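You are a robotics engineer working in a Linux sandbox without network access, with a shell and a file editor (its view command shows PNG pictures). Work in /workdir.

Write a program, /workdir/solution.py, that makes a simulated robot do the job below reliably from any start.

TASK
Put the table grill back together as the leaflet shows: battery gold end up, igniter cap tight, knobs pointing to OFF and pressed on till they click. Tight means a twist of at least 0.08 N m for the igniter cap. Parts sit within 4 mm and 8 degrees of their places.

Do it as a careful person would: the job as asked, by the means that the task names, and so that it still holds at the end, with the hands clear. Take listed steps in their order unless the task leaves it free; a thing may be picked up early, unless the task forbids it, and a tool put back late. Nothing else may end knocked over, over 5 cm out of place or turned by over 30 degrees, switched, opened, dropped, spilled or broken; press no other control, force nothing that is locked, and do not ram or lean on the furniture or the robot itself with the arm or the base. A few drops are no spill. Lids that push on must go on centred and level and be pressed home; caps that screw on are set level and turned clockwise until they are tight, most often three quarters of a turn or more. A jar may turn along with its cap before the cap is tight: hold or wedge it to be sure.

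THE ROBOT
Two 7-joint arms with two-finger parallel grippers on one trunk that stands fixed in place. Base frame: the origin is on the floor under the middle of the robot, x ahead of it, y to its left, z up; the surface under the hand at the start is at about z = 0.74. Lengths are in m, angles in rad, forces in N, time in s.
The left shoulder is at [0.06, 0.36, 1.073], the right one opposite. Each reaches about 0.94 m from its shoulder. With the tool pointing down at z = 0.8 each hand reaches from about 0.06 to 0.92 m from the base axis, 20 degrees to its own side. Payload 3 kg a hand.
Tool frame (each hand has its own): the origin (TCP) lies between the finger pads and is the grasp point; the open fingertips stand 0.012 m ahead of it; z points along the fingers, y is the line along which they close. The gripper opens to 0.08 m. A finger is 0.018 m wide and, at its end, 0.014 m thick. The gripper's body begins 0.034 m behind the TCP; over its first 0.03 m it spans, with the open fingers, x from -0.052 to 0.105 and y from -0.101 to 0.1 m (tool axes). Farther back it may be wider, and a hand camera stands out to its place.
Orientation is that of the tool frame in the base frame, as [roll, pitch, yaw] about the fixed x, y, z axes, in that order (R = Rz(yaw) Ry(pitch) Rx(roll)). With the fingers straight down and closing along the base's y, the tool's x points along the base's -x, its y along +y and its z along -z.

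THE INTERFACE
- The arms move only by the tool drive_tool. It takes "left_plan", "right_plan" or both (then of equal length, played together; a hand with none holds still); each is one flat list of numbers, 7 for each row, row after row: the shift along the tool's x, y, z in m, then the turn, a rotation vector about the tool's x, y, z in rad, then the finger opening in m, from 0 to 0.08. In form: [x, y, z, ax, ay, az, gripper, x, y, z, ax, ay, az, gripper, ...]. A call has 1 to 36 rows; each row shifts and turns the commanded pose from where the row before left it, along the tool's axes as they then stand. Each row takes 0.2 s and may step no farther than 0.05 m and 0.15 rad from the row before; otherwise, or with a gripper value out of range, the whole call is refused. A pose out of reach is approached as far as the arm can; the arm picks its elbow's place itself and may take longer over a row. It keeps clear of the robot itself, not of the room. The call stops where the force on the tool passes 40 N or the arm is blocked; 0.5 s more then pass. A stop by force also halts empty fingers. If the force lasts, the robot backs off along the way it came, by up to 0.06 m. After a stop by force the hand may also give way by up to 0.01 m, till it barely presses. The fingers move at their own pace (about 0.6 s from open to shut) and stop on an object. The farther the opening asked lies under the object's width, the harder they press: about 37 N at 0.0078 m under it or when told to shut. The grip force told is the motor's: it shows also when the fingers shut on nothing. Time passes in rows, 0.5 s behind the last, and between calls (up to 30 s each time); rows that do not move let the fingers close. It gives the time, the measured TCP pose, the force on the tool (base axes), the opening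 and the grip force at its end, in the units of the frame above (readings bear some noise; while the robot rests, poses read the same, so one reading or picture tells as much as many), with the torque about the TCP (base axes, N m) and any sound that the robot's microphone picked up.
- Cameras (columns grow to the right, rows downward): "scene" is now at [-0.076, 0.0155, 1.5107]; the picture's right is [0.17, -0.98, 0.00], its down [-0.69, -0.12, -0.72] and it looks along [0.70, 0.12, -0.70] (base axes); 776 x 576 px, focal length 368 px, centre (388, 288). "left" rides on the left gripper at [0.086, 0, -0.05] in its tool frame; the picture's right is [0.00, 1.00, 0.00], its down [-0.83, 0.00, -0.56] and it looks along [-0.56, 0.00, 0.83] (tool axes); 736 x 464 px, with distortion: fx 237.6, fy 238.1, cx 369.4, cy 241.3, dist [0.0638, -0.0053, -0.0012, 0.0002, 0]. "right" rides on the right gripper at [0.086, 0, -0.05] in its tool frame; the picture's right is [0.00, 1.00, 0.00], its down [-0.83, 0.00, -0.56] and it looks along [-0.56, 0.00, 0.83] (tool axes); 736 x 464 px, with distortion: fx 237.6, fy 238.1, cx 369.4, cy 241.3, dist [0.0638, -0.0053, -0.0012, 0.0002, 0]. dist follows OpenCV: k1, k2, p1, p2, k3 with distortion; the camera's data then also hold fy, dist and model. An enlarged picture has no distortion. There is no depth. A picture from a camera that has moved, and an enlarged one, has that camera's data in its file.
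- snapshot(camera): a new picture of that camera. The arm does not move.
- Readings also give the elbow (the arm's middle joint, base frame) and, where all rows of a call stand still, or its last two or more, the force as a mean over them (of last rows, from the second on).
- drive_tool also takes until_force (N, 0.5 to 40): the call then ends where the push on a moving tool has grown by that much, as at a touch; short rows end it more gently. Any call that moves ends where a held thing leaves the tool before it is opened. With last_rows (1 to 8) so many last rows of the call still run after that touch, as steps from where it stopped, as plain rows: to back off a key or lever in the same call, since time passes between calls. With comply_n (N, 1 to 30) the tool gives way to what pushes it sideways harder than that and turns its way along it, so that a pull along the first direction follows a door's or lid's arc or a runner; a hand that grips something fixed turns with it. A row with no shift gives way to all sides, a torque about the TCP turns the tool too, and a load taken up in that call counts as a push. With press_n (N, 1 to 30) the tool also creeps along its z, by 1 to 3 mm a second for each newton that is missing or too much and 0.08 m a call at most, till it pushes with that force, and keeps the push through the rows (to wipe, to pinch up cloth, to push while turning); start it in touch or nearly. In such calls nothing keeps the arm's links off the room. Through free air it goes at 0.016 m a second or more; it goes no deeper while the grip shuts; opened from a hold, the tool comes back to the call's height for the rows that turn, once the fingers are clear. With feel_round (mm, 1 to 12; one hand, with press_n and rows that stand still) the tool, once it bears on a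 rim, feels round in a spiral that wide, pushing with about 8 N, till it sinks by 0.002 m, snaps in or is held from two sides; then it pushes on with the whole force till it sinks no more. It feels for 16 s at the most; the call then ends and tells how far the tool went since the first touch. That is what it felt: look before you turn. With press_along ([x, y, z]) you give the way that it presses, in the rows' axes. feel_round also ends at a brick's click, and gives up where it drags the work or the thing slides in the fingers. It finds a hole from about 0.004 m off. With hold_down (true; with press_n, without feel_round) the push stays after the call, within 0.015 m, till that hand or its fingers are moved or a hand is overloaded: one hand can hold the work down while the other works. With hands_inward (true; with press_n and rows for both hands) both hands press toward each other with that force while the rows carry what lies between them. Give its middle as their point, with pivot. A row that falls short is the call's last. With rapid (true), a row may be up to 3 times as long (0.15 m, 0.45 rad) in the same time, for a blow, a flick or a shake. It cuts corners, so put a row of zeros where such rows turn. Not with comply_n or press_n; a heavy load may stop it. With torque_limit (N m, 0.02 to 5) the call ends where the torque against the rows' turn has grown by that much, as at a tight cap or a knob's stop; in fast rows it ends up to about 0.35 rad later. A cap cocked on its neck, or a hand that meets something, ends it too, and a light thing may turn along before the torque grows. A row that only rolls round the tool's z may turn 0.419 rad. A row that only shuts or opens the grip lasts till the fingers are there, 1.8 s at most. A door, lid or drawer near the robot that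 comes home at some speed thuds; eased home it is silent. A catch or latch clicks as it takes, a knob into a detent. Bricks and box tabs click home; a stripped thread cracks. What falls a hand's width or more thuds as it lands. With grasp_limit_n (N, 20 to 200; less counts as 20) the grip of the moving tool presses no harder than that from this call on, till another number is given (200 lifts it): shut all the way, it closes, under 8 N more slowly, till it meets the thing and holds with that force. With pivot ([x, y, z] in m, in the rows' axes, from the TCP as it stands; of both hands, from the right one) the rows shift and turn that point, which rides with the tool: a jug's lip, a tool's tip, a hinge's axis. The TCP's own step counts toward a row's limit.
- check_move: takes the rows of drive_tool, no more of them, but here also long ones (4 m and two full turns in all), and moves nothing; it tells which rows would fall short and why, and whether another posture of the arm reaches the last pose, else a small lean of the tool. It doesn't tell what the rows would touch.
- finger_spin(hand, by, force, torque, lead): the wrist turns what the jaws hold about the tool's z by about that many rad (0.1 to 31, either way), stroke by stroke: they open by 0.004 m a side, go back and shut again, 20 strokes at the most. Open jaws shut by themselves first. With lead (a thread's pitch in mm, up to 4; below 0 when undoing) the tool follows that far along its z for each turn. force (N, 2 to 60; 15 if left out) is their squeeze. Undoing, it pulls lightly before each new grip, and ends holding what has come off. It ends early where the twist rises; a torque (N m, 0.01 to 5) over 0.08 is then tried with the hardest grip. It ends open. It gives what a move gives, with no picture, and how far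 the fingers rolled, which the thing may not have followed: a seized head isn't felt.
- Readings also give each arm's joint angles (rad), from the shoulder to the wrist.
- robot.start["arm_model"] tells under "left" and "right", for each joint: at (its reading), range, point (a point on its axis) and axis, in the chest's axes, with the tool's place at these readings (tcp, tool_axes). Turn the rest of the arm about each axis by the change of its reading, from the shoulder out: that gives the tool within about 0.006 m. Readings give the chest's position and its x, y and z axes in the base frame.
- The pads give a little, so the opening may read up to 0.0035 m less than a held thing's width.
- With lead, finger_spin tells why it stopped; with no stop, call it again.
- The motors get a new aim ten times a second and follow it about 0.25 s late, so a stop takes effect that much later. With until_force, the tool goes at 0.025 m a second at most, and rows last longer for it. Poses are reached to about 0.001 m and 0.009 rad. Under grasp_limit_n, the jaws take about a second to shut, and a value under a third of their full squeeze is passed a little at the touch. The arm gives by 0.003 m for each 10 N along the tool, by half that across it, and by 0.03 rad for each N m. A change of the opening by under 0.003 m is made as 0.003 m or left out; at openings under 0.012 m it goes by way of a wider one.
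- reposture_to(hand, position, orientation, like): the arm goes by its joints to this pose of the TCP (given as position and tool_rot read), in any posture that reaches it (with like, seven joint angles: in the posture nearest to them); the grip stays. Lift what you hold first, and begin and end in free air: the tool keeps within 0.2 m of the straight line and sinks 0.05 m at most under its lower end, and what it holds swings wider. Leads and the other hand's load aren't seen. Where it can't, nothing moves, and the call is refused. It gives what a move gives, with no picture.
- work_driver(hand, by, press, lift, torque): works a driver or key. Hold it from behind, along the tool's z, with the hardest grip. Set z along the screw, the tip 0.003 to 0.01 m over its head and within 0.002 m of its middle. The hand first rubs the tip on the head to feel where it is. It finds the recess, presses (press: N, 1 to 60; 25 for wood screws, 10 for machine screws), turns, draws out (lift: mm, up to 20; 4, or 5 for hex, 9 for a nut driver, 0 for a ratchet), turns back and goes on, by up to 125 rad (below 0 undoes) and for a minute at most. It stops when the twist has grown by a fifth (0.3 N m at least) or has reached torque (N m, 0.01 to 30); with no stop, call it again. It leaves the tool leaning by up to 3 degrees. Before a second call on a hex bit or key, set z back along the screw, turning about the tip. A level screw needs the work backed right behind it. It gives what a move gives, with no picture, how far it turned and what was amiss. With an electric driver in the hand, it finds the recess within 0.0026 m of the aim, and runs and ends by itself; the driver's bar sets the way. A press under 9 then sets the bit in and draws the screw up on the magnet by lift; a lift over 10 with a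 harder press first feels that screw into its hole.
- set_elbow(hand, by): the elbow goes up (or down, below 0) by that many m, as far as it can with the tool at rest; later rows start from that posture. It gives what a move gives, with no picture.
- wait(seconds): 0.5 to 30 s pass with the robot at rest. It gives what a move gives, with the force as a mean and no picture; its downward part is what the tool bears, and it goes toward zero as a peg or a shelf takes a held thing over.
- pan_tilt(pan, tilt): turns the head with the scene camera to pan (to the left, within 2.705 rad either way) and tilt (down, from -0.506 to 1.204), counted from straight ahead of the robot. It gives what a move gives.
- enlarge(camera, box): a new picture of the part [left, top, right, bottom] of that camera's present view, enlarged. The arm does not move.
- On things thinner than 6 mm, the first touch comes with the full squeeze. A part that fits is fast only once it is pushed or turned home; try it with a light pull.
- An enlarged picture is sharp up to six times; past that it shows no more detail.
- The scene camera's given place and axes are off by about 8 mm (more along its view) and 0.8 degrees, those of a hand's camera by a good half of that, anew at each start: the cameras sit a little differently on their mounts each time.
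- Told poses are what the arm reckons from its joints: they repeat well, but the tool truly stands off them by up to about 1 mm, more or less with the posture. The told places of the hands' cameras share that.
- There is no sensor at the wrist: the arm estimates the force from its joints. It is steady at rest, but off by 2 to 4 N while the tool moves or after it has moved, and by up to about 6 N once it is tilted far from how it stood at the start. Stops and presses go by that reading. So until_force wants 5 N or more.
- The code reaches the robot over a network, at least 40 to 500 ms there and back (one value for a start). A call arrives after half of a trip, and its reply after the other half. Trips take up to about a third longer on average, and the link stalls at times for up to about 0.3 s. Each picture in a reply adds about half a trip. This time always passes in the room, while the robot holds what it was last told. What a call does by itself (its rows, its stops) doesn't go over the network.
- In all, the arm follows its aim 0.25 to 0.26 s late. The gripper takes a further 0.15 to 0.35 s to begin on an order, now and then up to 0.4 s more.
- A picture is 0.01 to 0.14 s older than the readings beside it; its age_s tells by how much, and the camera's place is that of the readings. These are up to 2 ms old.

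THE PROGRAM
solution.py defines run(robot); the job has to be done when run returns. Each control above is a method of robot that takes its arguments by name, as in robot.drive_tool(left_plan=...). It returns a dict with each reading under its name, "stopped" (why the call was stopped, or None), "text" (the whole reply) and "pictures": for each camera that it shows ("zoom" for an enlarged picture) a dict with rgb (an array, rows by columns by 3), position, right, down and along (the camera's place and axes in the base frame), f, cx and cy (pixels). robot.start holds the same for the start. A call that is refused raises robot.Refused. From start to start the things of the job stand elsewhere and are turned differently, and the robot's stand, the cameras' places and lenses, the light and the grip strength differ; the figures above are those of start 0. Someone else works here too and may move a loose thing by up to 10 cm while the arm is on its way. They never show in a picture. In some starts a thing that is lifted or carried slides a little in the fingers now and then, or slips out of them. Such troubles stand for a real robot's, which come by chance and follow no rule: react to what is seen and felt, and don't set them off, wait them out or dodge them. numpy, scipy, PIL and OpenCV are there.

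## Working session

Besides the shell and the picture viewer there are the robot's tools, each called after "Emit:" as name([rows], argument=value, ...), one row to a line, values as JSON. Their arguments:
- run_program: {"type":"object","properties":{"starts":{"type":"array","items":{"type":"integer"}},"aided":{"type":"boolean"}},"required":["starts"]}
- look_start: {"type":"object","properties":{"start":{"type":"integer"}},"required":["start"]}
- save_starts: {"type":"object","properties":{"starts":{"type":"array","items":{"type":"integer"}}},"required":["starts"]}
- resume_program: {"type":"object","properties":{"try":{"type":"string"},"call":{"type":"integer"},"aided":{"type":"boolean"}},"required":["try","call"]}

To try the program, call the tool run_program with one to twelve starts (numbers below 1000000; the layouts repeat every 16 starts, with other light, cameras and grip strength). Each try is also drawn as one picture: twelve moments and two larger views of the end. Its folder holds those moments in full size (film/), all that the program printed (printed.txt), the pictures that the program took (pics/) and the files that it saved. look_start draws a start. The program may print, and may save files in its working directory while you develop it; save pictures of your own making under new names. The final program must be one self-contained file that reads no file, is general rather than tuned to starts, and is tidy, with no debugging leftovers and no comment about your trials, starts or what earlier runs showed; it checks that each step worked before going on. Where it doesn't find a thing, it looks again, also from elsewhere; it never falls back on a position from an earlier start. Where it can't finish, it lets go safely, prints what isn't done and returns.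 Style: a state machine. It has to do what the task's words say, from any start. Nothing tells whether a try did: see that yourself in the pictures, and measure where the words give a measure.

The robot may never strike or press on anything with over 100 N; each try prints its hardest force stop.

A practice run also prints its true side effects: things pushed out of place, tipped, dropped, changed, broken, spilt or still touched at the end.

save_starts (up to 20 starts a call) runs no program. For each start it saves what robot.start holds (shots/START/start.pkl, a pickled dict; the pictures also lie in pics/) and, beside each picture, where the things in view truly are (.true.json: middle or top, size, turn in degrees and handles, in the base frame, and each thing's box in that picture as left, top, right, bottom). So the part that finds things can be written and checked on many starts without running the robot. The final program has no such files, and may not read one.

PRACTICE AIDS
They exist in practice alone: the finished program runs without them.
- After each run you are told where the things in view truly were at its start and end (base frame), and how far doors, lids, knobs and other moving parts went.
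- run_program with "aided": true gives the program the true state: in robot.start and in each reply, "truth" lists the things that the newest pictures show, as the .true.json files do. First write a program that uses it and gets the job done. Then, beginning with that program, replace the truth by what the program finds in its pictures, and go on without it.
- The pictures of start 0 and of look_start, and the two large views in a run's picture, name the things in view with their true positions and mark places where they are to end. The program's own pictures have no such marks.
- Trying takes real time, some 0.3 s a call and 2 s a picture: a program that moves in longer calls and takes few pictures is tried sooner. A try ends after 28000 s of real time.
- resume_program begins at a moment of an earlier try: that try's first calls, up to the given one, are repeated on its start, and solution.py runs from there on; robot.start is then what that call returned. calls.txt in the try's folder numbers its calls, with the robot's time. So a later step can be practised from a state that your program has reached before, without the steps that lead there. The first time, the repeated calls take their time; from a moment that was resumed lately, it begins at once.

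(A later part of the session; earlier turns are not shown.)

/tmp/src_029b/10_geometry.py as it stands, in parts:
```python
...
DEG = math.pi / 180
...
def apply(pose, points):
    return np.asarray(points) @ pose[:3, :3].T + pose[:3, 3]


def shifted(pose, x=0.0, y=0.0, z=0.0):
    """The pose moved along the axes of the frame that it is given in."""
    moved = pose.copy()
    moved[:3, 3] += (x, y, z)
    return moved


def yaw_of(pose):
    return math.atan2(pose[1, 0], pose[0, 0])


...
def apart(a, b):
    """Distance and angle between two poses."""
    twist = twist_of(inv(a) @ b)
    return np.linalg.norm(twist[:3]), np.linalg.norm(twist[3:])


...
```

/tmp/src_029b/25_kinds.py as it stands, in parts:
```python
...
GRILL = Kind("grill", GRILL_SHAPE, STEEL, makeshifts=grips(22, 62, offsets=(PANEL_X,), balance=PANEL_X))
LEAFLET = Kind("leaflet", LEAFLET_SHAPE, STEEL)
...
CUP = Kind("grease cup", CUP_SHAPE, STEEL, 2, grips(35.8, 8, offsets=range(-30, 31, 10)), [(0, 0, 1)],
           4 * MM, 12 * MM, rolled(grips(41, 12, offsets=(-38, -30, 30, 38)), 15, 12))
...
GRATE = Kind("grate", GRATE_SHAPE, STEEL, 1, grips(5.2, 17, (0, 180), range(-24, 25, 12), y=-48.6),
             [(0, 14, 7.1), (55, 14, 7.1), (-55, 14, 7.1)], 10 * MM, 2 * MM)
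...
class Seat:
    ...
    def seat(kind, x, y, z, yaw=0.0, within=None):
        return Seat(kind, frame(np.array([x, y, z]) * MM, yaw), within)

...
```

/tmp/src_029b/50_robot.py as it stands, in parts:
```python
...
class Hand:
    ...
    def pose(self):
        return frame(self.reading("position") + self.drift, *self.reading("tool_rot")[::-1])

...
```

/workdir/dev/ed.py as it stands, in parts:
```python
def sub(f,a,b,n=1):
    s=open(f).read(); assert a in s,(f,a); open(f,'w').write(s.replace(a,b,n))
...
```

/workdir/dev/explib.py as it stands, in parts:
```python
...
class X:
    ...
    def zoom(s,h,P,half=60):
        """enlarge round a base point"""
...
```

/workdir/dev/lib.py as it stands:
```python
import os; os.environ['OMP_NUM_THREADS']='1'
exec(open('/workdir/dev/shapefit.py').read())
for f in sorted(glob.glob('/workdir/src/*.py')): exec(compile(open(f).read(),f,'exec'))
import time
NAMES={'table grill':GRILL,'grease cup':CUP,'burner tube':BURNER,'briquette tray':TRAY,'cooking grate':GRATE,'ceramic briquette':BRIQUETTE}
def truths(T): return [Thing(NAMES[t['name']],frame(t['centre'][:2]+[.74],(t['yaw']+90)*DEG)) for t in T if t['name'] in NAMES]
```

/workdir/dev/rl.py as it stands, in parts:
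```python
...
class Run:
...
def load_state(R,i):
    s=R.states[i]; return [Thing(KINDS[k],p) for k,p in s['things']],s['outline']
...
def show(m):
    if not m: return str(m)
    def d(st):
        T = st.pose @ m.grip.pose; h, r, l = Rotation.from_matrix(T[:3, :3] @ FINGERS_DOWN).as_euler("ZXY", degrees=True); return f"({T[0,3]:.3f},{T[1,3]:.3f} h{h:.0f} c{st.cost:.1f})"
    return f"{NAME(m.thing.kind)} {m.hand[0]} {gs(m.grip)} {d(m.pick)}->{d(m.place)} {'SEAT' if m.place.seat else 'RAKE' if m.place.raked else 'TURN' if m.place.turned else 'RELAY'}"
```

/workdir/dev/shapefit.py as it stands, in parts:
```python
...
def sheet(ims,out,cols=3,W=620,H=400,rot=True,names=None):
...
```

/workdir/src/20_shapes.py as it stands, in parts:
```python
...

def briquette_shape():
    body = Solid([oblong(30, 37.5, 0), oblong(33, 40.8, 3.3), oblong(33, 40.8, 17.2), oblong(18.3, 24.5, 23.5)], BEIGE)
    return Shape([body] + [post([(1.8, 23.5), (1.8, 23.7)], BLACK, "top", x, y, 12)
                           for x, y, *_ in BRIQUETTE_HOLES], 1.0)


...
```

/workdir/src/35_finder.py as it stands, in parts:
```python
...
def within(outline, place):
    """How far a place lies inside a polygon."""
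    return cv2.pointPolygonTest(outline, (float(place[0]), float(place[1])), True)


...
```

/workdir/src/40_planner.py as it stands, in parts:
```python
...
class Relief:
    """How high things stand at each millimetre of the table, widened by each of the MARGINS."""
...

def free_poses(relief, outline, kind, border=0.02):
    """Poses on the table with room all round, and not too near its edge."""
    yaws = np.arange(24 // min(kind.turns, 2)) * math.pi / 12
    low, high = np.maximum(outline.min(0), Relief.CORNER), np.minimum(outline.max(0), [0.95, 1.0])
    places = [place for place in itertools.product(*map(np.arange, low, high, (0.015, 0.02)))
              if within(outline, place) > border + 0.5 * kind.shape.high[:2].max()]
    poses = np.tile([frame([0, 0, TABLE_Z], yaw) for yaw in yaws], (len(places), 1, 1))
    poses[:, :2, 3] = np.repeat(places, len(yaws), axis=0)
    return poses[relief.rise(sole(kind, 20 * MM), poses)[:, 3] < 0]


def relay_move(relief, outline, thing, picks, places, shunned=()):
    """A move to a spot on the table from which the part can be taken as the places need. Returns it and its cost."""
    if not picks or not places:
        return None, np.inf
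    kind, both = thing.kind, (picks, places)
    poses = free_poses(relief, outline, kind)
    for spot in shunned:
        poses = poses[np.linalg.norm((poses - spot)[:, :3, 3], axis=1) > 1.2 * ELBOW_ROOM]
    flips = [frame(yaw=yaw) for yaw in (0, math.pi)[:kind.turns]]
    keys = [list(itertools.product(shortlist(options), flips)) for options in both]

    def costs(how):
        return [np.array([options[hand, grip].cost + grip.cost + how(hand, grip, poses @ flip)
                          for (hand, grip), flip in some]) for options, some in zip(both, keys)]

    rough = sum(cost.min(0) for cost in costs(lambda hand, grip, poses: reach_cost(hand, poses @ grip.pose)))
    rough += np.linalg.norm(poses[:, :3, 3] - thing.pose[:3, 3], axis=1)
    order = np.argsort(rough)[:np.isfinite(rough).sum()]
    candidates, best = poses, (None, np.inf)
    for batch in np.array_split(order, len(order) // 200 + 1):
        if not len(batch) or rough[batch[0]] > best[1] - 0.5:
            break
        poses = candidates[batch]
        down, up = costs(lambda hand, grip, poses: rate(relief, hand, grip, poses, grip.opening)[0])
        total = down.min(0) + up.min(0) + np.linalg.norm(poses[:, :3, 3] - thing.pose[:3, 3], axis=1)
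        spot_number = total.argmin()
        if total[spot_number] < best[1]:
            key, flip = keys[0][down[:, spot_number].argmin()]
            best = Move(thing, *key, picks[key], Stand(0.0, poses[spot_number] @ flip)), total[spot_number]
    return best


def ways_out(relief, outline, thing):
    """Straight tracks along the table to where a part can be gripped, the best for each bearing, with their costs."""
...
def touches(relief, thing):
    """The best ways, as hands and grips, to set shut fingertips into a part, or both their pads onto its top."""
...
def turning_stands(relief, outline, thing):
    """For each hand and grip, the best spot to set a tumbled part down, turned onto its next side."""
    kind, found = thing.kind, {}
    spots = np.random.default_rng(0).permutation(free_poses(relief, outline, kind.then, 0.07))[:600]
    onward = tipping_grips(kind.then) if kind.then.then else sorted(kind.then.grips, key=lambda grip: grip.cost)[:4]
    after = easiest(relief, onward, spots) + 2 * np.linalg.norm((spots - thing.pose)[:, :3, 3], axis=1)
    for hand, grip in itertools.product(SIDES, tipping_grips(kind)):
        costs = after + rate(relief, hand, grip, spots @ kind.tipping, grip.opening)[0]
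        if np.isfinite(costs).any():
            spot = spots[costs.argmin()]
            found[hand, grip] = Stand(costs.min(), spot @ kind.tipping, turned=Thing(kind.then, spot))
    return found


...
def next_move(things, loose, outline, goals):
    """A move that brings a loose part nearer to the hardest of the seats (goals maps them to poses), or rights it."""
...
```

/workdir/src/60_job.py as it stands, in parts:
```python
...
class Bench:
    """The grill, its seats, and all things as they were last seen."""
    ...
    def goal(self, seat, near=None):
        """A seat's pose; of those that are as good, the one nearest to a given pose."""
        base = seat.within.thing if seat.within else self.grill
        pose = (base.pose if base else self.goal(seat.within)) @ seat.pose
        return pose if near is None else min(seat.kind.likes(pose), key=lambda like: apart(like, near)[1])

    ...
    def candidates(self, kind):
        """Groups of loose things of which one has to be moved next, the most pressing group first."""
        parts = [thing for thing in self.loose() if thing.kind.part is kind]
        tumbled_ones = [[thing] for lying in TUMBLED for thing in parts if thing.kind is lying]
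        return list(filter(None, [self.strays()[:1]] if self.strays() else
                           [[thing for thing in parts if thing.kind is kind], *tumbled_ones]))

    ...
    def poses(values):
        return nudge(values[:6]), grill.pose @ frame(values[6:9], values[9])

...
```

View /workdir/pics/t.png

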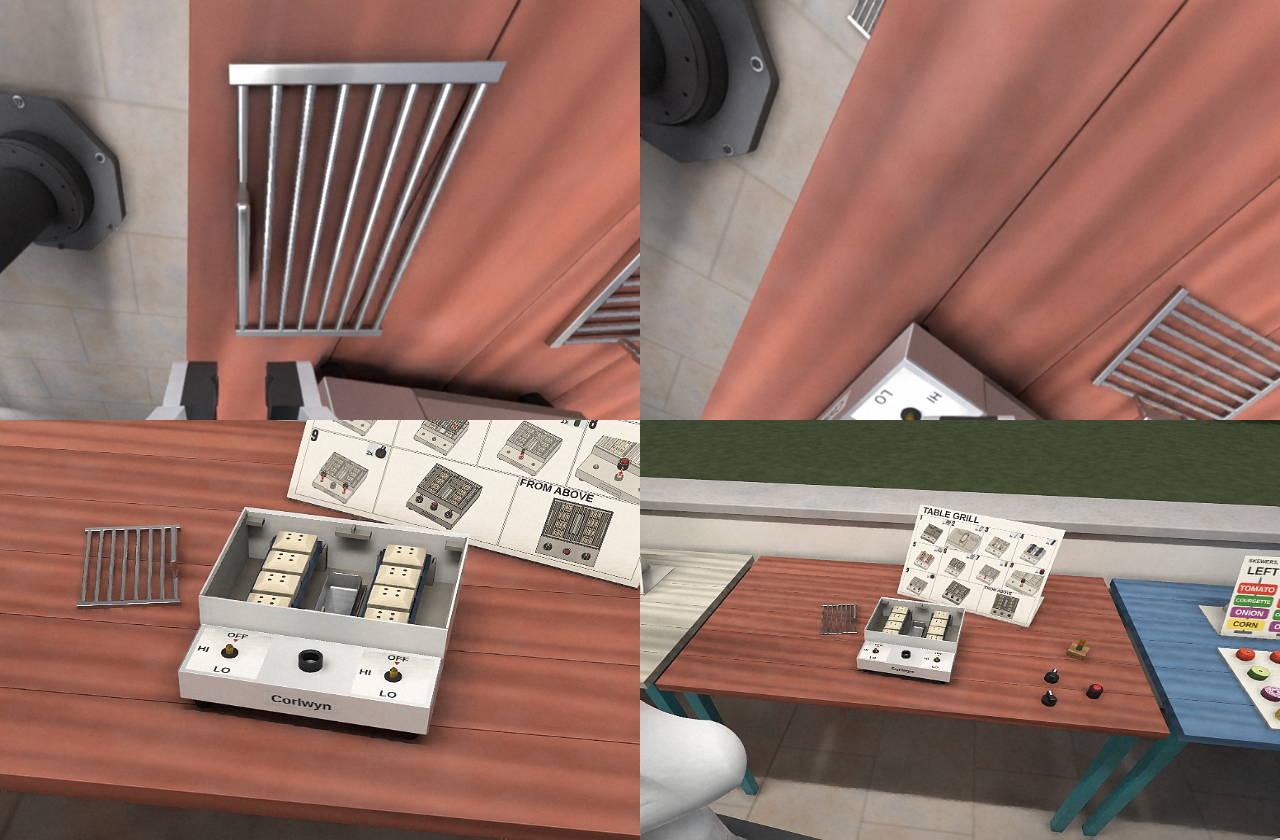

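```bash
cd /workdir && grep -B3 -A2 -i "force" runs/027_start57/log.txt | grep -v until_force | cut -c1-250 | grep -B3 -A2 -i "40 N\|passed\|over " | head -20; grep -h -o "stopped[^|]*" runs/027*/log.txt | sed -E 's/[0-9.]+/N/g' | sort | uniq -c; cat dev/end.py; python3 -c "
import cv2,glob
print(cv2.imread(sorted(glob.glob('/workdir/runs/030_start70/film/*'))[-1]).shape)"; ls runs/030_start70/pics | sort -n | tail -8
```

```text
SLIDE after call 475
     err [ 0.5  0.4 -1. ] [-3. -6. -4.]
     err [-0.7  0.3  2.1] [-3.  2.  4.]
  c478 t981 l 10 {'press_n': 8} z=18.8 w=0.0 F [-3.3 -0.6  7.1] e1.27 j3=0.3  left joints allow a turn about the tool's z of: [3.316, -3.665] | stops so far: 1, the hardest at 40 N
--
     err [ 0.6 -0.2  0.8] [2. 0. 2.]
--
GRASP after call 486
     err [-0.1 -0.2 -0.8] [ 2.  1. -1.]
     err [-0.9  0.5  0.1] [ 2.  1. -1.]
  c489 t1000 l 1 {'grasp_limit_n': 200} z=29.3 w=5.9 F [-0.5  0.8  0.8] e1.30 j3=0.2  left joints allow a turn about the tool's z of: [4.189, -3.142] | stops so far: 1, the hardest at 40 N
--
AIM after call 493
--
PUT_IN after call 495
     err [-0.  -0.6  0.4] [-1.  2.  0.]
     err [ 0.1  1.1 -0.6] [-1.  4.  0.]
  c498 t1016 l 1  z=117.6 w=12.9 F [-0.5 -0.5  0. ] e1.24 j3=0.7  left joints allow a turn about the tool's z of: [1.047, -5.411] | stops so far: 1, the hardest at 40 N
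--
   fit226 pic132 battery holder s=0.97 mm [ 2.2 -0.3 -0.3] deg [ 0.   0.  -0.2]
      4 stopped in row N (left hand): the force on the tool changed by as much as was asked; the commanded pose now lies on the row's line, as far along as the tool got
      4 stopped in row N (left hand): the force on the tool changed by as much as was asked; the commanded pose now lies on the row's line, as far along as the tool got left joints allow a turn about the tool's z of: [N, -N] 
      1 stopped in row N (left hand): the force on the tool passed its limit at N N (the readings are from after the stop); the commanded pose is now the measured one
      1 stopped in row N (left hand): the force on the tool passed its limit at N N (the readings are from after the stop); the commanded pose is now the measured one left joints allow a turn about the tool's z of: [N, -N] 
      6 stopped in row N (left hand): the held thing left the tool; the commanded pose is now the measured one
      6 stopped in row N (left hand): the held thing left the tool; the commanded pose is now the measured one left joints allow a turn about the tool's z of: [N, -N] 
      1 stopped in row N (right hand): it sank and bears again, or is held from two sides; the commanded pose is now the measured one
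      1 stopped in row N (right hand): it sank and bears again, or is held from two sides; the commanded pose is now the measured one right joints allow a turn about the tool's z of: [N, -N] 
      1 stopped in row N (right hand): the force on the tool changed by as much as was asked; the commanded pose now lies on the row's line, as far along as the tool got
      1 stopped in row N (right hand): the force on the tool changed by as much as was asked; the commanded pose now lies on the row's line, as far along as the tool got right joints allow a turn about the tool's z of: [N, -N] 
      1 stopped in row N (right hand): the held thing left the tool; the commanded pose is now the measured one
      1 stopped in row N (right hand): the held thing left the tool; the commanded pose is now the measured one right joints allow a turn about the tool's z of: [N, -N] 
     24 stopped: the twist at the wrist rose to the torque asked for
"""end.py GLOB: the last scene zoom of each run"""
exec(open('/workdir/dev/rl.py').read())
ims=[];names=[]
for d in sorted(glob.glob('runs/'+sys.argv[1])):
    f=sorted(glob.glob(d+'/pics/*zoom.png'),key=lambda f:int(f.split('/')[-1].split('_')[0]))[-1]
    ims.append(cv2.imread(f)[40:440]); names.append(d[5:])
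sheet(ims,'/workdir/pics/t.png',3,520,268,rot=False,names=names)
(400, 640, 3)
685_zoom.json
685_zoom.png
687_zoom.json
687_zoom.png
698_zoom.json
698_zoom.png
701_zoom.json
701_zoom.png
```

```bash
cd /workdir && grep -B8 -A6 "passed its limit" runs/027_start57/log.txt | cut -c1-220; cat > dev/endf.py <<'E'
"""endf.py GLOB: crop of the end's large view + last zoom"""
exec(open('/workdir/dev/rl.py').read())
ims=[];names=[]
for d in sorted(glob.glob('runs/'+sys.argv[1])):
    f=sorted(glob.glob(d+'/pics/*zoom.png'),key=lambda f:int(f.split('/')[-1].split('_')[0]))[-1]
    ims.append(cv2.imread(f)); names.append(d[5:])
sheet(ims,'/workdir/pics/t.png',3,480,303,rot=False,names=names)
E
python3 dev/endf.py '030*'
```

```text
  MOVE grate l w0 l-0 r0 x0 (0.640,0.425 h-54 c0.0)->(0.616,0.492 h-54 c0.5) up0 RELAY cpu 6
APPROACH after call 472
  c473 t972 l 18  z=83.4 w=0.0 F [0.1 0.1 0.8] e1.31 j3=0.3  left joints allow a turn about the tool's z of: [3.316, -3.665]
     err [ 0.8  1.1 -1.1] [4. 3. 4.]
   fit205 pic124 grate s=0.90 mm [ 0.1  0.2 -0.7] deg [0.  0.  0.5]
SLIDE after call 475
  c476 t977 l 14 {'until_force': 8} z=20.8 w=0.0 F [1.5 1.4 1.2] e1.27 j3=0.3  left joints allow a turn about the tool's z of: [3.316, -3.665]
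     err [ 0.5  0.4 -1. ] [-3. -6. -4.]
  c477 t978 l 3 {'until_force': 8} z=18.9 w=0.0 F [-0.6 -0.3  1.3] e1.27 j3=0.3 stopped in row 3 (left hand): the force on the tool passed its limit at 40 N (the readings are from after the stop); the commanded pose is n
     err [-0.7  0.3  2.1] [-3.  2.  4.]
  c478 t981 l 10 {'press_n': 8} z=18.8 w=0.0 F [-3.3 -0.6  7.1] e1.27 j3=0.3  left joints allow a turn about the tool's z of: [3.316, -3.665] | stops so far: 1, the hardest at 40 N
  c479 t983 l 5 {'press_n': 8} z=19.1 w=0.0 F [ 1.2 -1.8  8.9] e1.27 j3=0.3  left joints allow a turn about the tool's z of: [3.142, -3.84] | stops so far: 1, the hardest at 40 N
     err [ 1.6 -0.8  0.3] [-2. -1. -1.]
  c480 t984 l 5 {'press_n': 8} z=18.8 w=0.0 F [ 2.3 -2.3  7.6] e1.28 j3=0.3  left joints allow a turn about the tool's z of: [3.142, -3.84] | stops so far: 1, the hardest at 40 N
     err [ 0.4 -0.5 -0.3] [-3. -3. -1.]
```

View /workdir/pics/t.png

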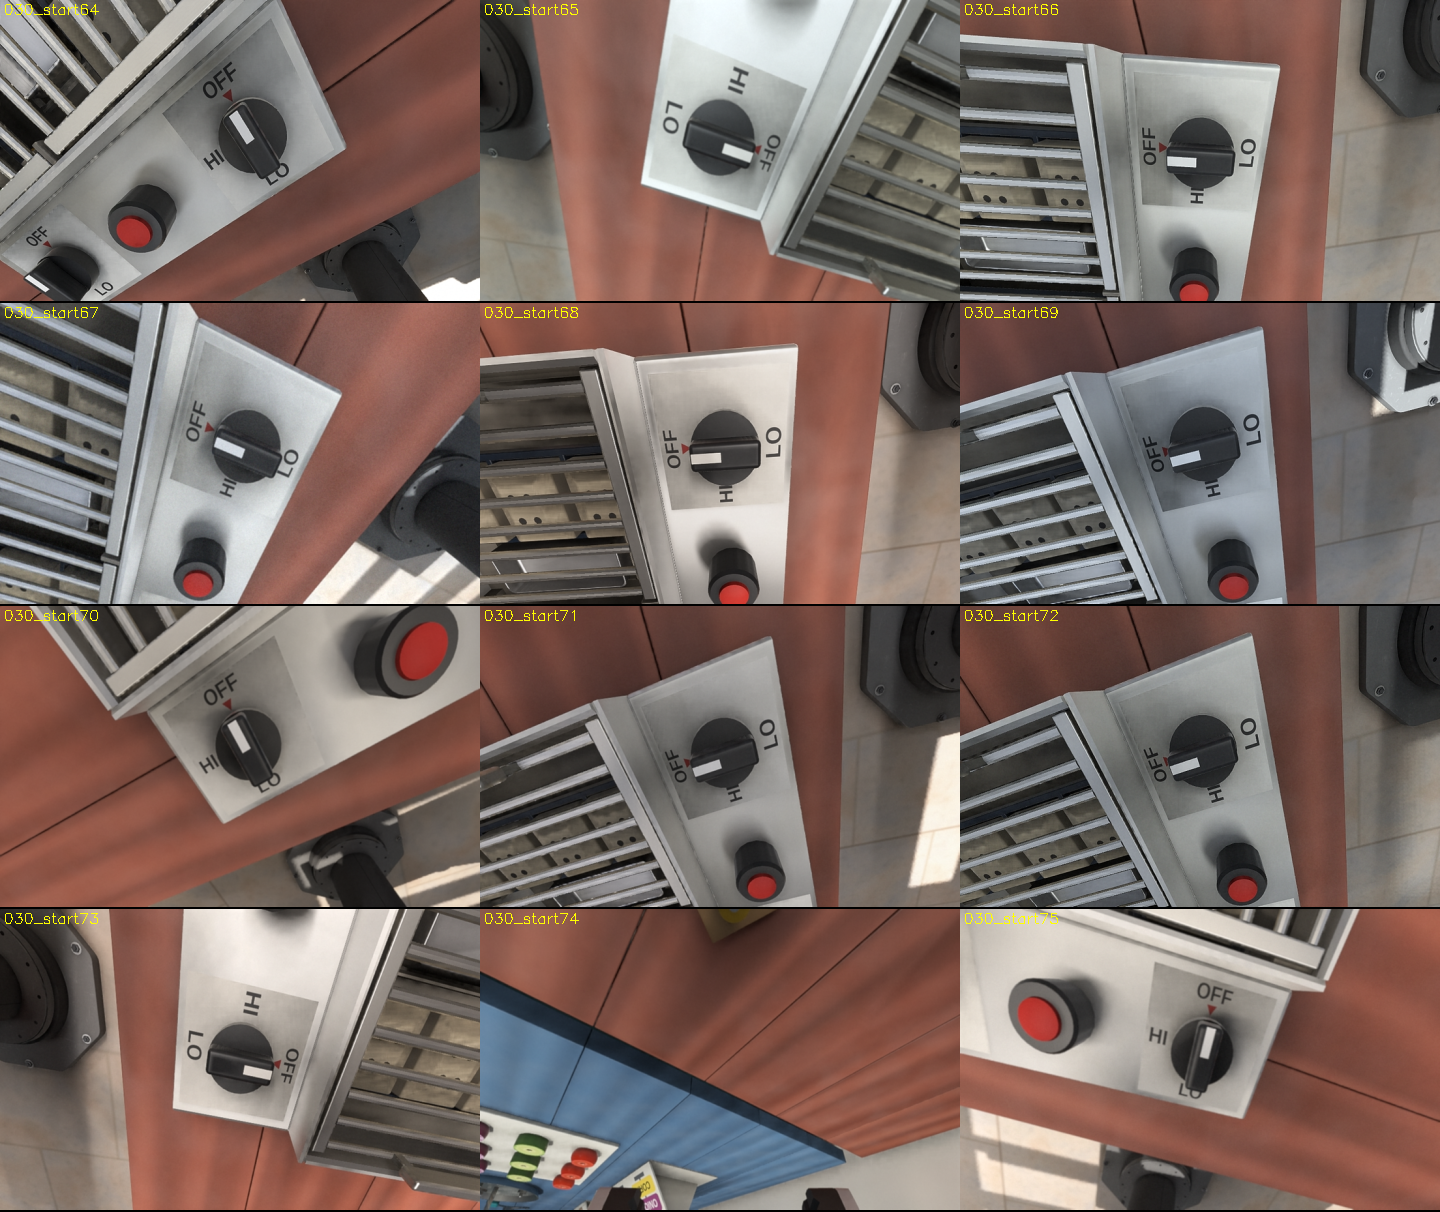

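```bash
cd /workdir && cat > /tmp/t_plan.py <<'E'
exec(open('/workdir/dev/rl.py').read())
for d in sorted(glob.glob('runs/027_start*')):
    R=Run(d[5:]); L=open(d+'/log.txt').read()
    import re
    calls=[int(m[1]) for m in re.finditer(r'CHOOSE after call (\d+)\n  MOVE .*(RELAY|TURN)',L)]
    for c in calls:
        i=[k for k,s in enumerate(R.states) if s['call']==c][-1]
        th,o=load_state(R,i); b=Bench(); b.things=th; b.grill=[t for t in th if t.kind is GRILL][0]; b.outline=o
        for s,k in zip(b.seats,R.states[i]['seats']): s.thing=None if k is None else th[k]
        empty=[s for s in b.seats if not s.thing]; kind=empty[0].kind; t0=time.time()
        for loose in b.candidates(kind):
            goals={s:b.goal(s) for s in empty if s.kind is kind is loose[0].kind}
            if m:=next_move(b.things,loose,o,goals): break
        mg=m and min(within(o,p) for p in apply(m.place.pose,m.thing.kind.shape.corners))
        print(d[-2:],c,show(m),f'margin {mg:.3f}' if m else '',f'{time.time()-t0:.0f}s',flush=True)
E
python3 /tmp/t_plan.py > /tmp/before.txt; cat > /tmp/e.py <<'E'
exec(open('/workdir/dev/ed.py').read())
P='/workdir/src/40_planner.py'
sub(P,'''def relay_move(''','''def spot_cost(outline, thing, poses):
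    """What it costs to take a part to each of the poses: the way there, and the risk near the table's edge."""
    margins = np.array([within(outline, pose[:3, 3]) for pose in poses]) - 0.5 * thing.kind.shape.high[:2].max()
    return np.linalg.norm((poses - thing.pose)[:, :3, 3], axis=1) + 5 * np.maximum(1 - margins / 0.18, 0) ** 2


def relay_move(''')
sub(P,"rough += np.linalg.norm(poses[:, :3, 3] - thing.pose[:3, 3], axis=1)","rough += spot_cost(outline, thing, poses)")
sub(P,"up.min(0) + np.linalg.norm(poses[:, :3, 3] - thing.pose[:3, 3], axis=1)","up.min(0) + spot_cost(outline, thing, poses)")
sub(P,"2 * np.linalg.norm((spots - thing.pose)[:, :3, 3], axis=1)","2 * spot_cost(outline, thing, spots)")
E
python3 /tmp/e.py; python3 /tmp/t_plan.py > /tmp/after.txt; paste -d'\n' /tmp/before.txt /tmp/after.txt | sed -E 's/ h-?[0-9]+ l/ l/; s/ o[0-9]+ c[0-9.]+//; s/grease //; s/briquette/briq/' | awk 'NR%2==1{a=$0; n=split(a,p,"->"); x=p[2]} NR%2==0{print $0 "   WAS " x}' | sed 's/RELAY //g; s/margin/m/g' | head -70
```

```text
52 199 briq l l-0 x0 (0.598,-0.183 h-111 c0.2)->(0.803,0.304 h-0 c0.0) m 0.203 2s   WAS (0.563,-0.196 h-0 c0.0) m 0.016 2s
52 234 briq r l10 x-0 (0.606,-0.120 h69 c0.1)->(0.713,-0.237 h15 c0.0) m 0.167 2s   WAS (0.579,-0.137 h105 c0.0) m 0.024 2s
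52 269 briq r l-0 x0 (0.744,-0.144 h82 c0.4)->(0.728,-0.216 h45 c0.0) m 0.179 1s   WAS (0.728,-0.216 h45 c0.0) m 0.179 1s
52 303 briq r l5 x-0 (0.676,-0.135 h97 c0.1)->(0.653,-0.177 h30 c0.0) m 0.100 1s   WAS (0.578,-0.157 h30 c0.0) m 0.023 1s
52 339 briq r l5 x-0 (0.806,-0.172 h86 c0.3)->(0.653,-0.197 h45 c0.0) m 0.102 1s   WAS (0.608,-0.177 h30 c0.0) m 0.055 1s
52 405 grate l l3 x-58 (0.856,0.248 h-83 c0.2)->(0.718,0.364 h-83 c1.5) m 0.111 4s   WAS (0.718,0.364 h-83 c1.5) m 0.111 4s
53 233 briq r l10 x0 (0.752,-0.098 h113 c0.1)->(0.696,-0.157 h75 c0.0) m 0.118 2s   WAS (0.606,-0.137 h60 c0.0) m 0.028 3s
53 266 briq r l-0 x0 (0.633,-0.063 h87 c1.0)->(0.741,-0.157 h45 c0.0) m 0.163 2s   WAS (0.591,-0.137 h30 c0.0) m 0.013 2s
53 302 briq r l25 x-0 (0.697,-0.069 h97 c0.4)->(0.681,-0.158 h75 c0.0) m 0.108 1s   WAS (0.623,-0.138 h135 c0.0) m 0.043 1s
53 338 briq r l30 x-1 (0.827,-0.074 h76 c0.5)->(0.683,-0.157 h170 c0.0) m 0.103 1s   WAS (0.592,-0.118 h125 c0.0) m 0.015 1s
53 394 grate l l-0 x0 (0.669,0.319 h-64 c0.0)->(0.669,0.415 h-64 c0.5) m 0.021 6s   WAS (0.669,0.415 h-64 c0.5) m 0.021 6s
53 423 grate l l-0 x-55 (0.833,0.335 h-47 c0.4)->(0.698,0.413 h-47 c1.2) m 0.106 5s   WAS (0.698,0.413 h-47 c1.2) m 0.106 5s
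54 212 briq l l-30 x10 (0.650,-0.173 h174 c2.6)->(0.834,0.046 h180 c0.7) SEAT m 0.234 3s   WAS (0.608,-0.198 h15 c0.0) m 0.012 3s
54 286 briq r l15 x0 (0.780,-0.176 h109 c2.5)->(0.758,-0.239 h55 c0.0) m 0.161 2s   WAS (0.608,-0.179 h100 c0.0) m 0.015 2s
54 322 briq r l35 x-2 (0.896,-0.194 h54 c1.9)->(0.757,-0.241 h65 c0.0) m 0.160 1s   WAS (0.757,-0.241 h65 c0.0) m 0.160 1s
54 355 briq r l15 x-0 (0.836,-0.197 h90 c0.8)->(0.802,-0.258 h-0 c0.0) m 0.211 1s   WAS (0.802,-0.258 h-0 c0.0) m 0.211 1s
54 392 grate l l-0 x-24 (0.674,0.167 h-7 c0.1)->(0.780,0.392 h-75 c0.0) m 0.140 1s   WAS (0.644,0.218 h-60 c0.0) m 0.006 1s
54 427 grate l l4 x-56 (0.856,0.247 h-53 c0.8)->(0.753,0.307 h-53 c1.2) m 0.119 5s   WAS (0.753,0.307 h-53 c1.2) m 0.119 4s
54 439 grate l l35 x-27 (0.781,0.243 h-2 c1.6)->(0.799,-0.116 h-0 c1.0) SEAT m 0.159 1s   WAS (0.656,0.155 h-15 c0.0) m -0.021 1s
55 247 briq r l-0 x0 (0.676,-0.115 h95 c0.1)->(0.735,-0.185 h135 c0.0) m 0.163 1s   WAS (0.615,-0.145 h45 c0.0) m 0.043 1s
55 283 briq r l20 x-0 (0.758,-0.091 h83 c0.1)->(0.689,-0.146 h45 c0.0) m 0.118 1s   WAS (0.586,-0.146 h120 c0.0) m 0.014 1s
55 319 briq r l30 x-0 (0.851,-0.128 h78 c1.0)->(0.839,-0.206 h45 c0.0) m 0.269 1s   WAS (0.602,-0.165 h165 c0.0) m 0.030 1s
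55 383 grate l l-0 x0 (0.657,0.316 h-49 c0.0)->(0.657,0.400 h-49 c0.5) m 0.019 6s   WAS (0.657,0.400 h-49 c0.5) m 0.019 5s
55 413 grate l l-0 x0 (0.672,0.307 h-50 c0.0)->(0.689,0.402 h-50 c0.5) m 0.047 6s   WAS (0.689,0.402 h-50 c0.5) m 0.047 5s
56 175 briq l l-0 x0 (0.596,-0.157 h-101 c0.0)->(0.747,0.411 h-0 c0.0) m 0.184 2s   WAS (0.597,-0.189 h-0 c0.0) m 0.024 2s
56 210 briq r l-0 x0 (0.758,-0.141 h102 c0.0)->(0.762,-0.169 h15 c0.0) m 0.186 2s   WAS (0.762,-0.169 h15 c0.0) m 0.186 2s
56 266 briq r l25 x-0 (0.684,-0.087 h105 c0.1)->(0.747,-0.171 h105 c0.0) m 0.174 1s   WAS (0.582,-0.111 h105 c0.0) m 0.010 1s
56 303 briq r l25 x-0 (0.769,-0.075 h87 c0.4)->(0.730,-0.130 h45 c0.0) m 0.154 1s   WAS (0.599,-0.169 h180 c0.0) m 0.024 1s
56 341 briq r l35 x-0 (0.853,-0.078 h64 c3.1)->(0.672,-0.171 h95 c0.0) m 0.099 1s   WAS (0.614,-0.150 h155 c0.0) m 0.036 1s
56 403 grate l l-0 x-55 (0.800,0.353 h-46 c0.0)->(0.706,0.407 h-46 c1.0) m 0.129 5s   WAS (0.706,0.407 h-46 c1.0) m 0.129 5s
57 39 cup r l15 x-11 (0.837,-0.147 h-3 c0.1)->(0.622,-0.200 h-30 c0.0) m 0.019 1s   WAS (0.628,-0.209 h-15 c0.0) m 0.002 1s
57 231 briq r l15 x-0 (0.762,0.008 h73 c0.2)->(0.736,-0.067 h45 c0.0) m 0.155 2s   WAS (0.676,-0.066 h15 c0.0) m 0.098 2s
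57 287 briq r l10 x-0 (0.682,0.011 h105 c0.4)->(0.706,-0.026 h45 c0.0) m 0.129 1s   WAS (0.677,-0.046 h60 c0.0) m 0.098 1s
57 322 briq r l-0 x0 (0.620,0.029 h82 c0.1)->(0.737,-0.066 h60 c0.0) m 0.156 1s   WAS (0.587,-0.026 h30 c0.0) m 0.010 1s
57 377 briq r l32 x4 (0.846,0.018 h52 c2.1)->(0.711,-0.060 h52 c0.7) m 0.140 2s   WAS (0.711,-0.060 h52 c0.7) m 0.140 2s
57 382 briq r l37 x5 (0.845,0.018 h50 c2.3)->(0.710,-0.060 h50 c0.8) m 0.141 2s   WAS (0.710,-0.060 h50 c0.8) m 0.141 2s
57 441 grate l l-0 x0 (0.635,0.427 h-53 c0.0)->(0.618,0.522 h-53 c0.5) m 0.035 5s   WAS (0.618,0.522 h-53 c0.5) m 0.035 5s
57 472 grate l l-0 x0 (0.640,0.425 h-54 c0.0)->(0.640,0.521 h-54 c0.5) m 0.047 5s   WAS (0.640,0.521 h-54 c0.5) m 0.047 5s
58 39 cup r l10 x-11 (0.810,-0.152 h-8 c0.2)->(0.632,-0.225 h150 c0.0) m -0.002 0s   WAS (0.632,-0.225 h150 c0.0) m -0.002 0s
58 262 briq r l15 x-0 (0.755,0.010 h78 c0.1)->(0.728,-0.061 h90 c0.0) m 0.148 1s   WAS (0.682,-0.061 h60 c0.0) m 0.097 1s
58 297 grate l l-10 x23 (0.875,0.395 h-161 c1.8)->(0.762,0.554 h-30 c0.0) m 0.170 5s   WAS (0.762,0.554 h-30 c0.0) m 0.170 5s
58 346 briq r l30 x-2 (0.824,0.007 h60 c0.7)->(0.728,-0.002 h100 c0.0) m 0.148 1s   WAS (0.669,-0.041 h145 c0.0) m 0.087 1s
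58 441 igniter cap r l-0 x0 (0.681,-0.264 h60 c0.0)->(0.713,-0.040 h120 c0.0) m 0.139 1s   WAS (0.653,-0.100 h75 c0.0) m 0.072 1s
59 38 cup r l-0 x0 (0.777,-0.292 h9 c0.0)->(0.766,-0.245 h45 c0.0) m 0.184 1s   WAS (0.766,-0.245 h45 c0.0) m 0.184 1s
59 224 briq r l10 x-0 (0.748,-0.082 h77 c0.4)->(0.750,-0.165 h15 c0.0) m 0.182 1s   WAS (0.585,-0.085 h15 c0.0) m 0.013 2s
59 260 briq r l10 x-0 (0.683,-0.086 h96 c0.1)->(0.691,-0.146 h75 c0.0) m 0.125 1s   WAS (0.630,-0.146 h45 c0.0) m 0.060 1s
59 296 briq r l15 x-0 (0.838,-0.201 h76 c0.4)->(0.690,-0.166 h45 c0.0) m 0.121 1s   WAS (0.630,-0.126 h30 c0.0) m 0.059 1s
59 369 grate l l-0 x0 (0.673,0.319 h-49 c0.0)->(0.673,0.415 h-49 c0.5) m 0.016 6s   WAS (0.673,0.415 h-49 c0.5) m 0.016 5s
59 409 grate l l-0 x-55 (0.839,0.309 h-64 c0.6)->(0.673,0.405 h-64 c1.4) m 0.072 4s   WAS (0.673,0.405 h-64 c1.4) m 0.072 4s
60 38 cup r l20 x-22 (0.864,-0.221 h3 c0.1)->(0.591,-0.014 h-0 c0.0) m 0.006 0s   WAS (0.591,-0.014 h-0 c0.0) m 0.006 0s
60 209 briq r l-0 x0 (0.760,-0.112 h92 c0.1)->(0.703,-0.134 h45 c0.0) m 0.109 2s   WAS (0.643,-0.134 h15 c0.0) m 0.052 2s
60 244 briq r l-0 x0 (0.691,-0.052 h98 c0.4)->(0.763,-0.134 h60 c0.0) m 0.170 2s   WAS (0.643,-0.094 h45 c0.0) m 0.051 2s
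60 280 briq r l35 x-2 (0.825,-0.060 h49 c0.4)->(0.837,-0.116 h60 c0.0) m 0.247 1s   WAS (0.614,-0.056 h105 c0.0) m 0.025 2s
60 315 briq r l25 x-0 (0.762,-0.054 h107 c0.2)->(0.689,-0.076 h120 c0.0) m 0.099 1s   WAS (0.627,-0.096 h75 c0.0) m 0.040 1s
60 351 briq r l37 x6 (0.896,-0.090 h42 c3.6)->(0.795,-0.175 h42 c0.9) m 0.211 1s   WAS (0.795,-0.175 h42 c0.9) m 0.211 2s
60 364 briq r l5 x-8 (0.798,-0.163 h-26 c0.1)->(0.710,-0.112 h-15 c0.0) m 0.129 1s   WAS (0.641,-0.122 h75 c0.0) m 0.051 1s
60 420 grate l l-0 x0 (0.821,0.373 h-44 c0.1)->(0.793,0.452 h-44 c0.5) m 0.172 5s   WAS (0.793,0.452 h-44 c0.5) m 0.172 6s
60 471 igniter cap r l-0 x0 (0.695,-0.340 h45 c0.0)->(0.703,-0.054 h60 c0.0) m 0.124 1s   WAS (0.598,-0.154 h75 c0.0) m 0.014 1s
60 557 knob r l-0 x0 (0.712,-0.206 h116 c0.1)->(0.718,-0.114 h135 c0.0) m 0.134 1s   WAS (0.628,-0.134 h90 c0.0) m 0.043 1s
61 39 briq r l-0 x0 (0.730,-0.149 h93 c0.1)->(0.705,-0.392 h45 c0.0) m 0.062 1s   WAS (0.660,-0.392 h45 c0.0) m 0.017 1s
61 55 cup r l-35 x23 (0.916,-0.227 h163 c1.1)->(0.644,-0.156 h135 c0.0) m 0.017 0s   WAS (0.644,-0.156 h135 c0.0) m 0.017 0s
61 192 briq r l-0 x0 (0.660,-0.393 h45 c0.0)->(0.675,-0.152 h15 c0.0) m 0.055 2s   WAS (0.645,-0.192 h105 c0.0) m 0.019 2s
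61 265 briq r l-0 x0 (0.710,-0.090 h89 c0.0)->(0.690,-0.092 h105 c0.0) m 0.074 1s   WAS (0.645,-0.132 h15 c0.0) m 0.023 1s
61 318 briq r l15 x-0 (0.796,-0.076 h98 c0.6)->(0.704,-0.113 h30 c0.0) m 0.082 1s   WAS (0.644,-0.092 h15 c0.0) m 0.026 1s
61 356 briq r l35 x-11 (0.886,-0.081 h32 c3.5)->(0.708,-0.082 h105 c0.0) m 0.087 0s   WAS (0.630,-0.082 h90 c0.0) m 0.014 1s
61 408 grate l l5 x-12 (0.660,0.277 h5 c0.2)->(0.730,0.472 h-30 c0.0) m 0.116 1s   WAS (0.625,0.327 h-75 c0.0) m 0.041 1s
61 442 grate l l-0 x-55 (0.798,0.369 h-44 c0.0)->(0.684,0.435 h-44 c1.1) m 0.091 5s   WAS (0.684,0.435 h-44 c1.1) m 0.091 5s
62 39 cup r l10 x-1 (0.816,-0.125 h0 c0.2)->(0.731,-0.122 h-15 c0.0) m 0.111 0s   WAS (0.718,-0.123 h150 c0.0) m 0.098 0s
62 115 burner -y l l-35 x28 (0.648,0.541 h7 c0.0)->(0.785,0.015 h30 c3.0) TURN m 0.220 1s   WAS (0.594,0.525 h-60 c2.0) TURN m 0.078 1s
62 145 burner -z l l-35 x28 (0.651,0.538 h7 c0.0)->(0.747,0.391 h90 c2.3) TURN m 0.217 2s   WAS (0.629,0.511 h105 c2.0) TURN m 0.110 1s
```

```bash
cd /workdir && ls dev; cat > dev/t_sim.py <<'E'
"""t_sim.py PART OF [cuponly]: plan whole jobs with ideal moves"""
exec(open('/workdir/dev/rl.py').read())
seen={}
for d in sorted(glob.glob('runs/0[12]*_start*'),reverse=True):
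    n=int(d.split('start')[1])%16
    if n in seen or not os.path.exists(d+'/dev.pkl'): continue
    try: R=Run(d[5:])
    except Exception: continue
    if R.states and R.states[0]['call']<70 and len(R.states[0]['things'])==22: seen[n]=R
for n in sorted(seen)[int(sys.argv[1])::int(sys.argv[2])]:
    th,o=load_state(seen[n],0); b=Bench(); b.things=th; b.grill=th[0]; b.outline=o; out=[]; t0=time.time()
    for step in range(60):
        empty=[s for s in b.seats if not s.thing]
        if not empty or ('cuponly' in sys.argv and empty[0].kind is not CUP): break
        kind=empty[0].kind
        for loose in b.candidates(kind):
            goals={s:b.goal(s) for s in empty if s.kind is kind is loose[0].kind}
            if m:=next_move(b.things,loose,o,goals): break
        if not m: out.append('STUCK '+kind.name); break
        m.thing.tries+=1; nm=m.thing.kind.name.split()[-1][:3]
        if m.place.raked: m.place.raked.pose=shifted(m.place.raked.pose,*m.place.pull); out.append('rake'); continue
        dist=apart(m.thing.pose,m.place.pose)[0]
        m.thing.pose=m.place.pose
        if m.place.seat:
            m.place.seat.thing=m.thing
            if m.pick.cost>3: out.append(f'[{nm} c{m.pick.cost:.1f}]')
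        else: out.append(f"{nm}{'~' if not m.grip.width else ''}:{100*within(o,m.place.pose[:3,3]):.0f}"+(f'(far{100*dist:.0f})' if dist>0.3 else ''))
    print(n,step,' '.join(out),f'{time.time()-t0:.0f}s',flush=True)
E
python3 - <<'E'
exec(open('/workdir/dev/ed.py').read())
P='/workdir/src/40_planner.py'
sub(P,"return np.linalg.norm((poses - thing.pose)[:, :3, 3], axis=1) + 5 *","return 2 * np.linalg.norm((poses - thing.pose)[:, :3, 3], axis=1) + 5 *")
sub(P,"2 * spot_cost(outline, thing, spots)","spot_cost(outline, thing, spots)")
sub(P,"def free_poses(relief, outline, kind, border=0.02):","def free_poses(relief, outline, kind, border=0.055):")
E
(python3 dev/t_sim.py 0 2 > /tmp/a.txt 2>&1 & python3 dev/t_sim.py 1 2 > /tmp/b.txt 2>&1; wait); cat /tmp/a.txt /tmp/b.txt | sort -n
```

```text
build.py
e1.py
e2.py
e3.py
e4.py
e5.py
e6.py
ed.py
end.py
endf.py
explib.py
grill.json
he0.npy
hl.npy
hooks.py
hr.npy
lg.py
lib.py
m_grill.py
m_knob.py
m_new.py
m_pad.py
m_parts.py
m_right.py
meas.py
mont.py
rl.py
sf.py
shapefit.py
t3.py
t_cal.py
t_col.py
t_cup.py
t_err.py
t_find.py
t_geo.py
t_hard.py
t_no.py
t_plan.py
t_post.py
t_re.py
t_stat.py
t_sur.py
t_truth.py
t_tum.py
x_chaos.py
x_roll.py
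x_stop.py
x_until.py
0 25 bri:18 cup:13 bri:17 bri:18 gra~:16 cap:15 28s
1 26 bri:15 cup:13 bri:15 bri:18 bri:17 gra~:29 cap:15 31s
2 26 bri:23 bri:21 bri~:21 bri:12 bri:13 gra:20 gra~:20 35s
3 26 bri:15 cup:14 bri:16 bri:16 bri:17 bri:17 gra~:19 30s
4 25 bri:22(far53) bri:19 bri:19 bri:20 bri:13 gra~:19 29s
5 25 bri:22 bri:17 bri:14 bri:13 gra~:11 gra~:19 39s
6 24 bri:19 bri:19 bri:23 gra:22 gra~:20 29s
7 23 bri:17 bri:19 bri:25 [gra c3.5] gra~:10 33s
8 26 bri:13 bri:21 bri:18 bri:19 bri:18 bri:11 gra~:21 36s
9 25 cup:8 bri:18 bri:15 bri:15 bri~:19 gra~:11 33s
10 26 bri:12 cup:18 bri:16 bri:18 gra:21 rake [gra c3.3] cap:15 38s
11 19 cup:24 bri:13 bri:13 bri:15 gra~:10 STUCK grate 29s
12 30 bri:15 cup:15 bri:12 bri:13 bri:19 bri:25 bri:12 bri~:15 gra~:26 cap:14 kno:15 40s
13 27 bri:9 cup:12 bri:10 bri:12 bri:12 bri:11 gra:21 gra~:17 29s
14 28 cup:16 bri:14 bri:12 bri:14 bri~:23 gra~:7 kno:20 rake cap:15 47s
15 24 bri:18 bri:22 bri:15 bri:13 gra~:10 32s
```

```bash
cd /workdir && cat > /tmp/t.py <<'E'
exec(open('/workdir/dev/rl.py').read())
R=Run('027_start59')
for i in (0,len(R.states)//2,[k for k,s in enumerate(R.states) if s['call']==409][-1]):
    th,o=load_state(R,i)
    print([(t.pose[:3,3].round(4).tolist(),round(yaw_of(t.pose)/DEG,1)) for t in th if t.kind in (GRILL,GRATE,LEAFLET)])
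    g=max([t for t in th if t.kind is GRATE],key=lambda t:t.pose[0,3]); rel=Relief([t for t in th if t.kind in (GRILL,LEAFLET)])
    print(len(ways_out(rel,o,g)),[(h,round(t.cost,1)) for h,t in touches(rel,g)][:5])
E
python3 /tmp/t.py
```

```text
[([0.7517, 0.0935, 0.7413], 1.1), ([0.951, -0.0838, 0.74], 10.8), ([0.6737, 0.3045, 0.74], 3.3), ([0.8971, 0.2565, 0.74], 2.8)]
0 [('left', 1.8), ('left', 2.2), ('left', 2.2), ('left', 2.7), ('left', 2.2)]
[([0.7517, 0.0935, 0.7413], 0.9), ([0.951, -0.0838, 0.74], 10.8), ([0.6737, 0.3045, 0.74], 3.3), ([0.8971, 0.2565, 0.74], 2.8)]
0 [('left', 1.8), ('left', 2.2), ('left', 2.2), ('left', 2.7), ('left', 2.2)]
[([0.7519, 0.0934, 0.7413], 1.1), ([0.7912, 0.0376, 0.8281], 1.4), ([0.9511, -0.0838, 0.74], 10.8), ([0.895, 0.2981, 0.74], 2.8)]
7 [('left', 1.8), ('left', 1.8), ('left', 1.8), ('left', 1.8), ('left', 1.8)]
```

```bash
cd /workdir && python3 - <<'E'
exec(open('/workdir/dev/ed.py').read())
P='/workdir/src/40_planner.py'
sub(P,"def free_poses(relief, outline, kind, border=0.055):","def free_poses(relief, outline, kind):")
sub(P,"> border + 0.5 *","> 0.055 + 0.5 *")
sub(P,"free_poses(relief, outline, kind.then, 0.07))[:600]","free_poses(relief, outline, kind.then))[:1000]")
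E
python3 dev/build.py
```

```text
2203 lines
```

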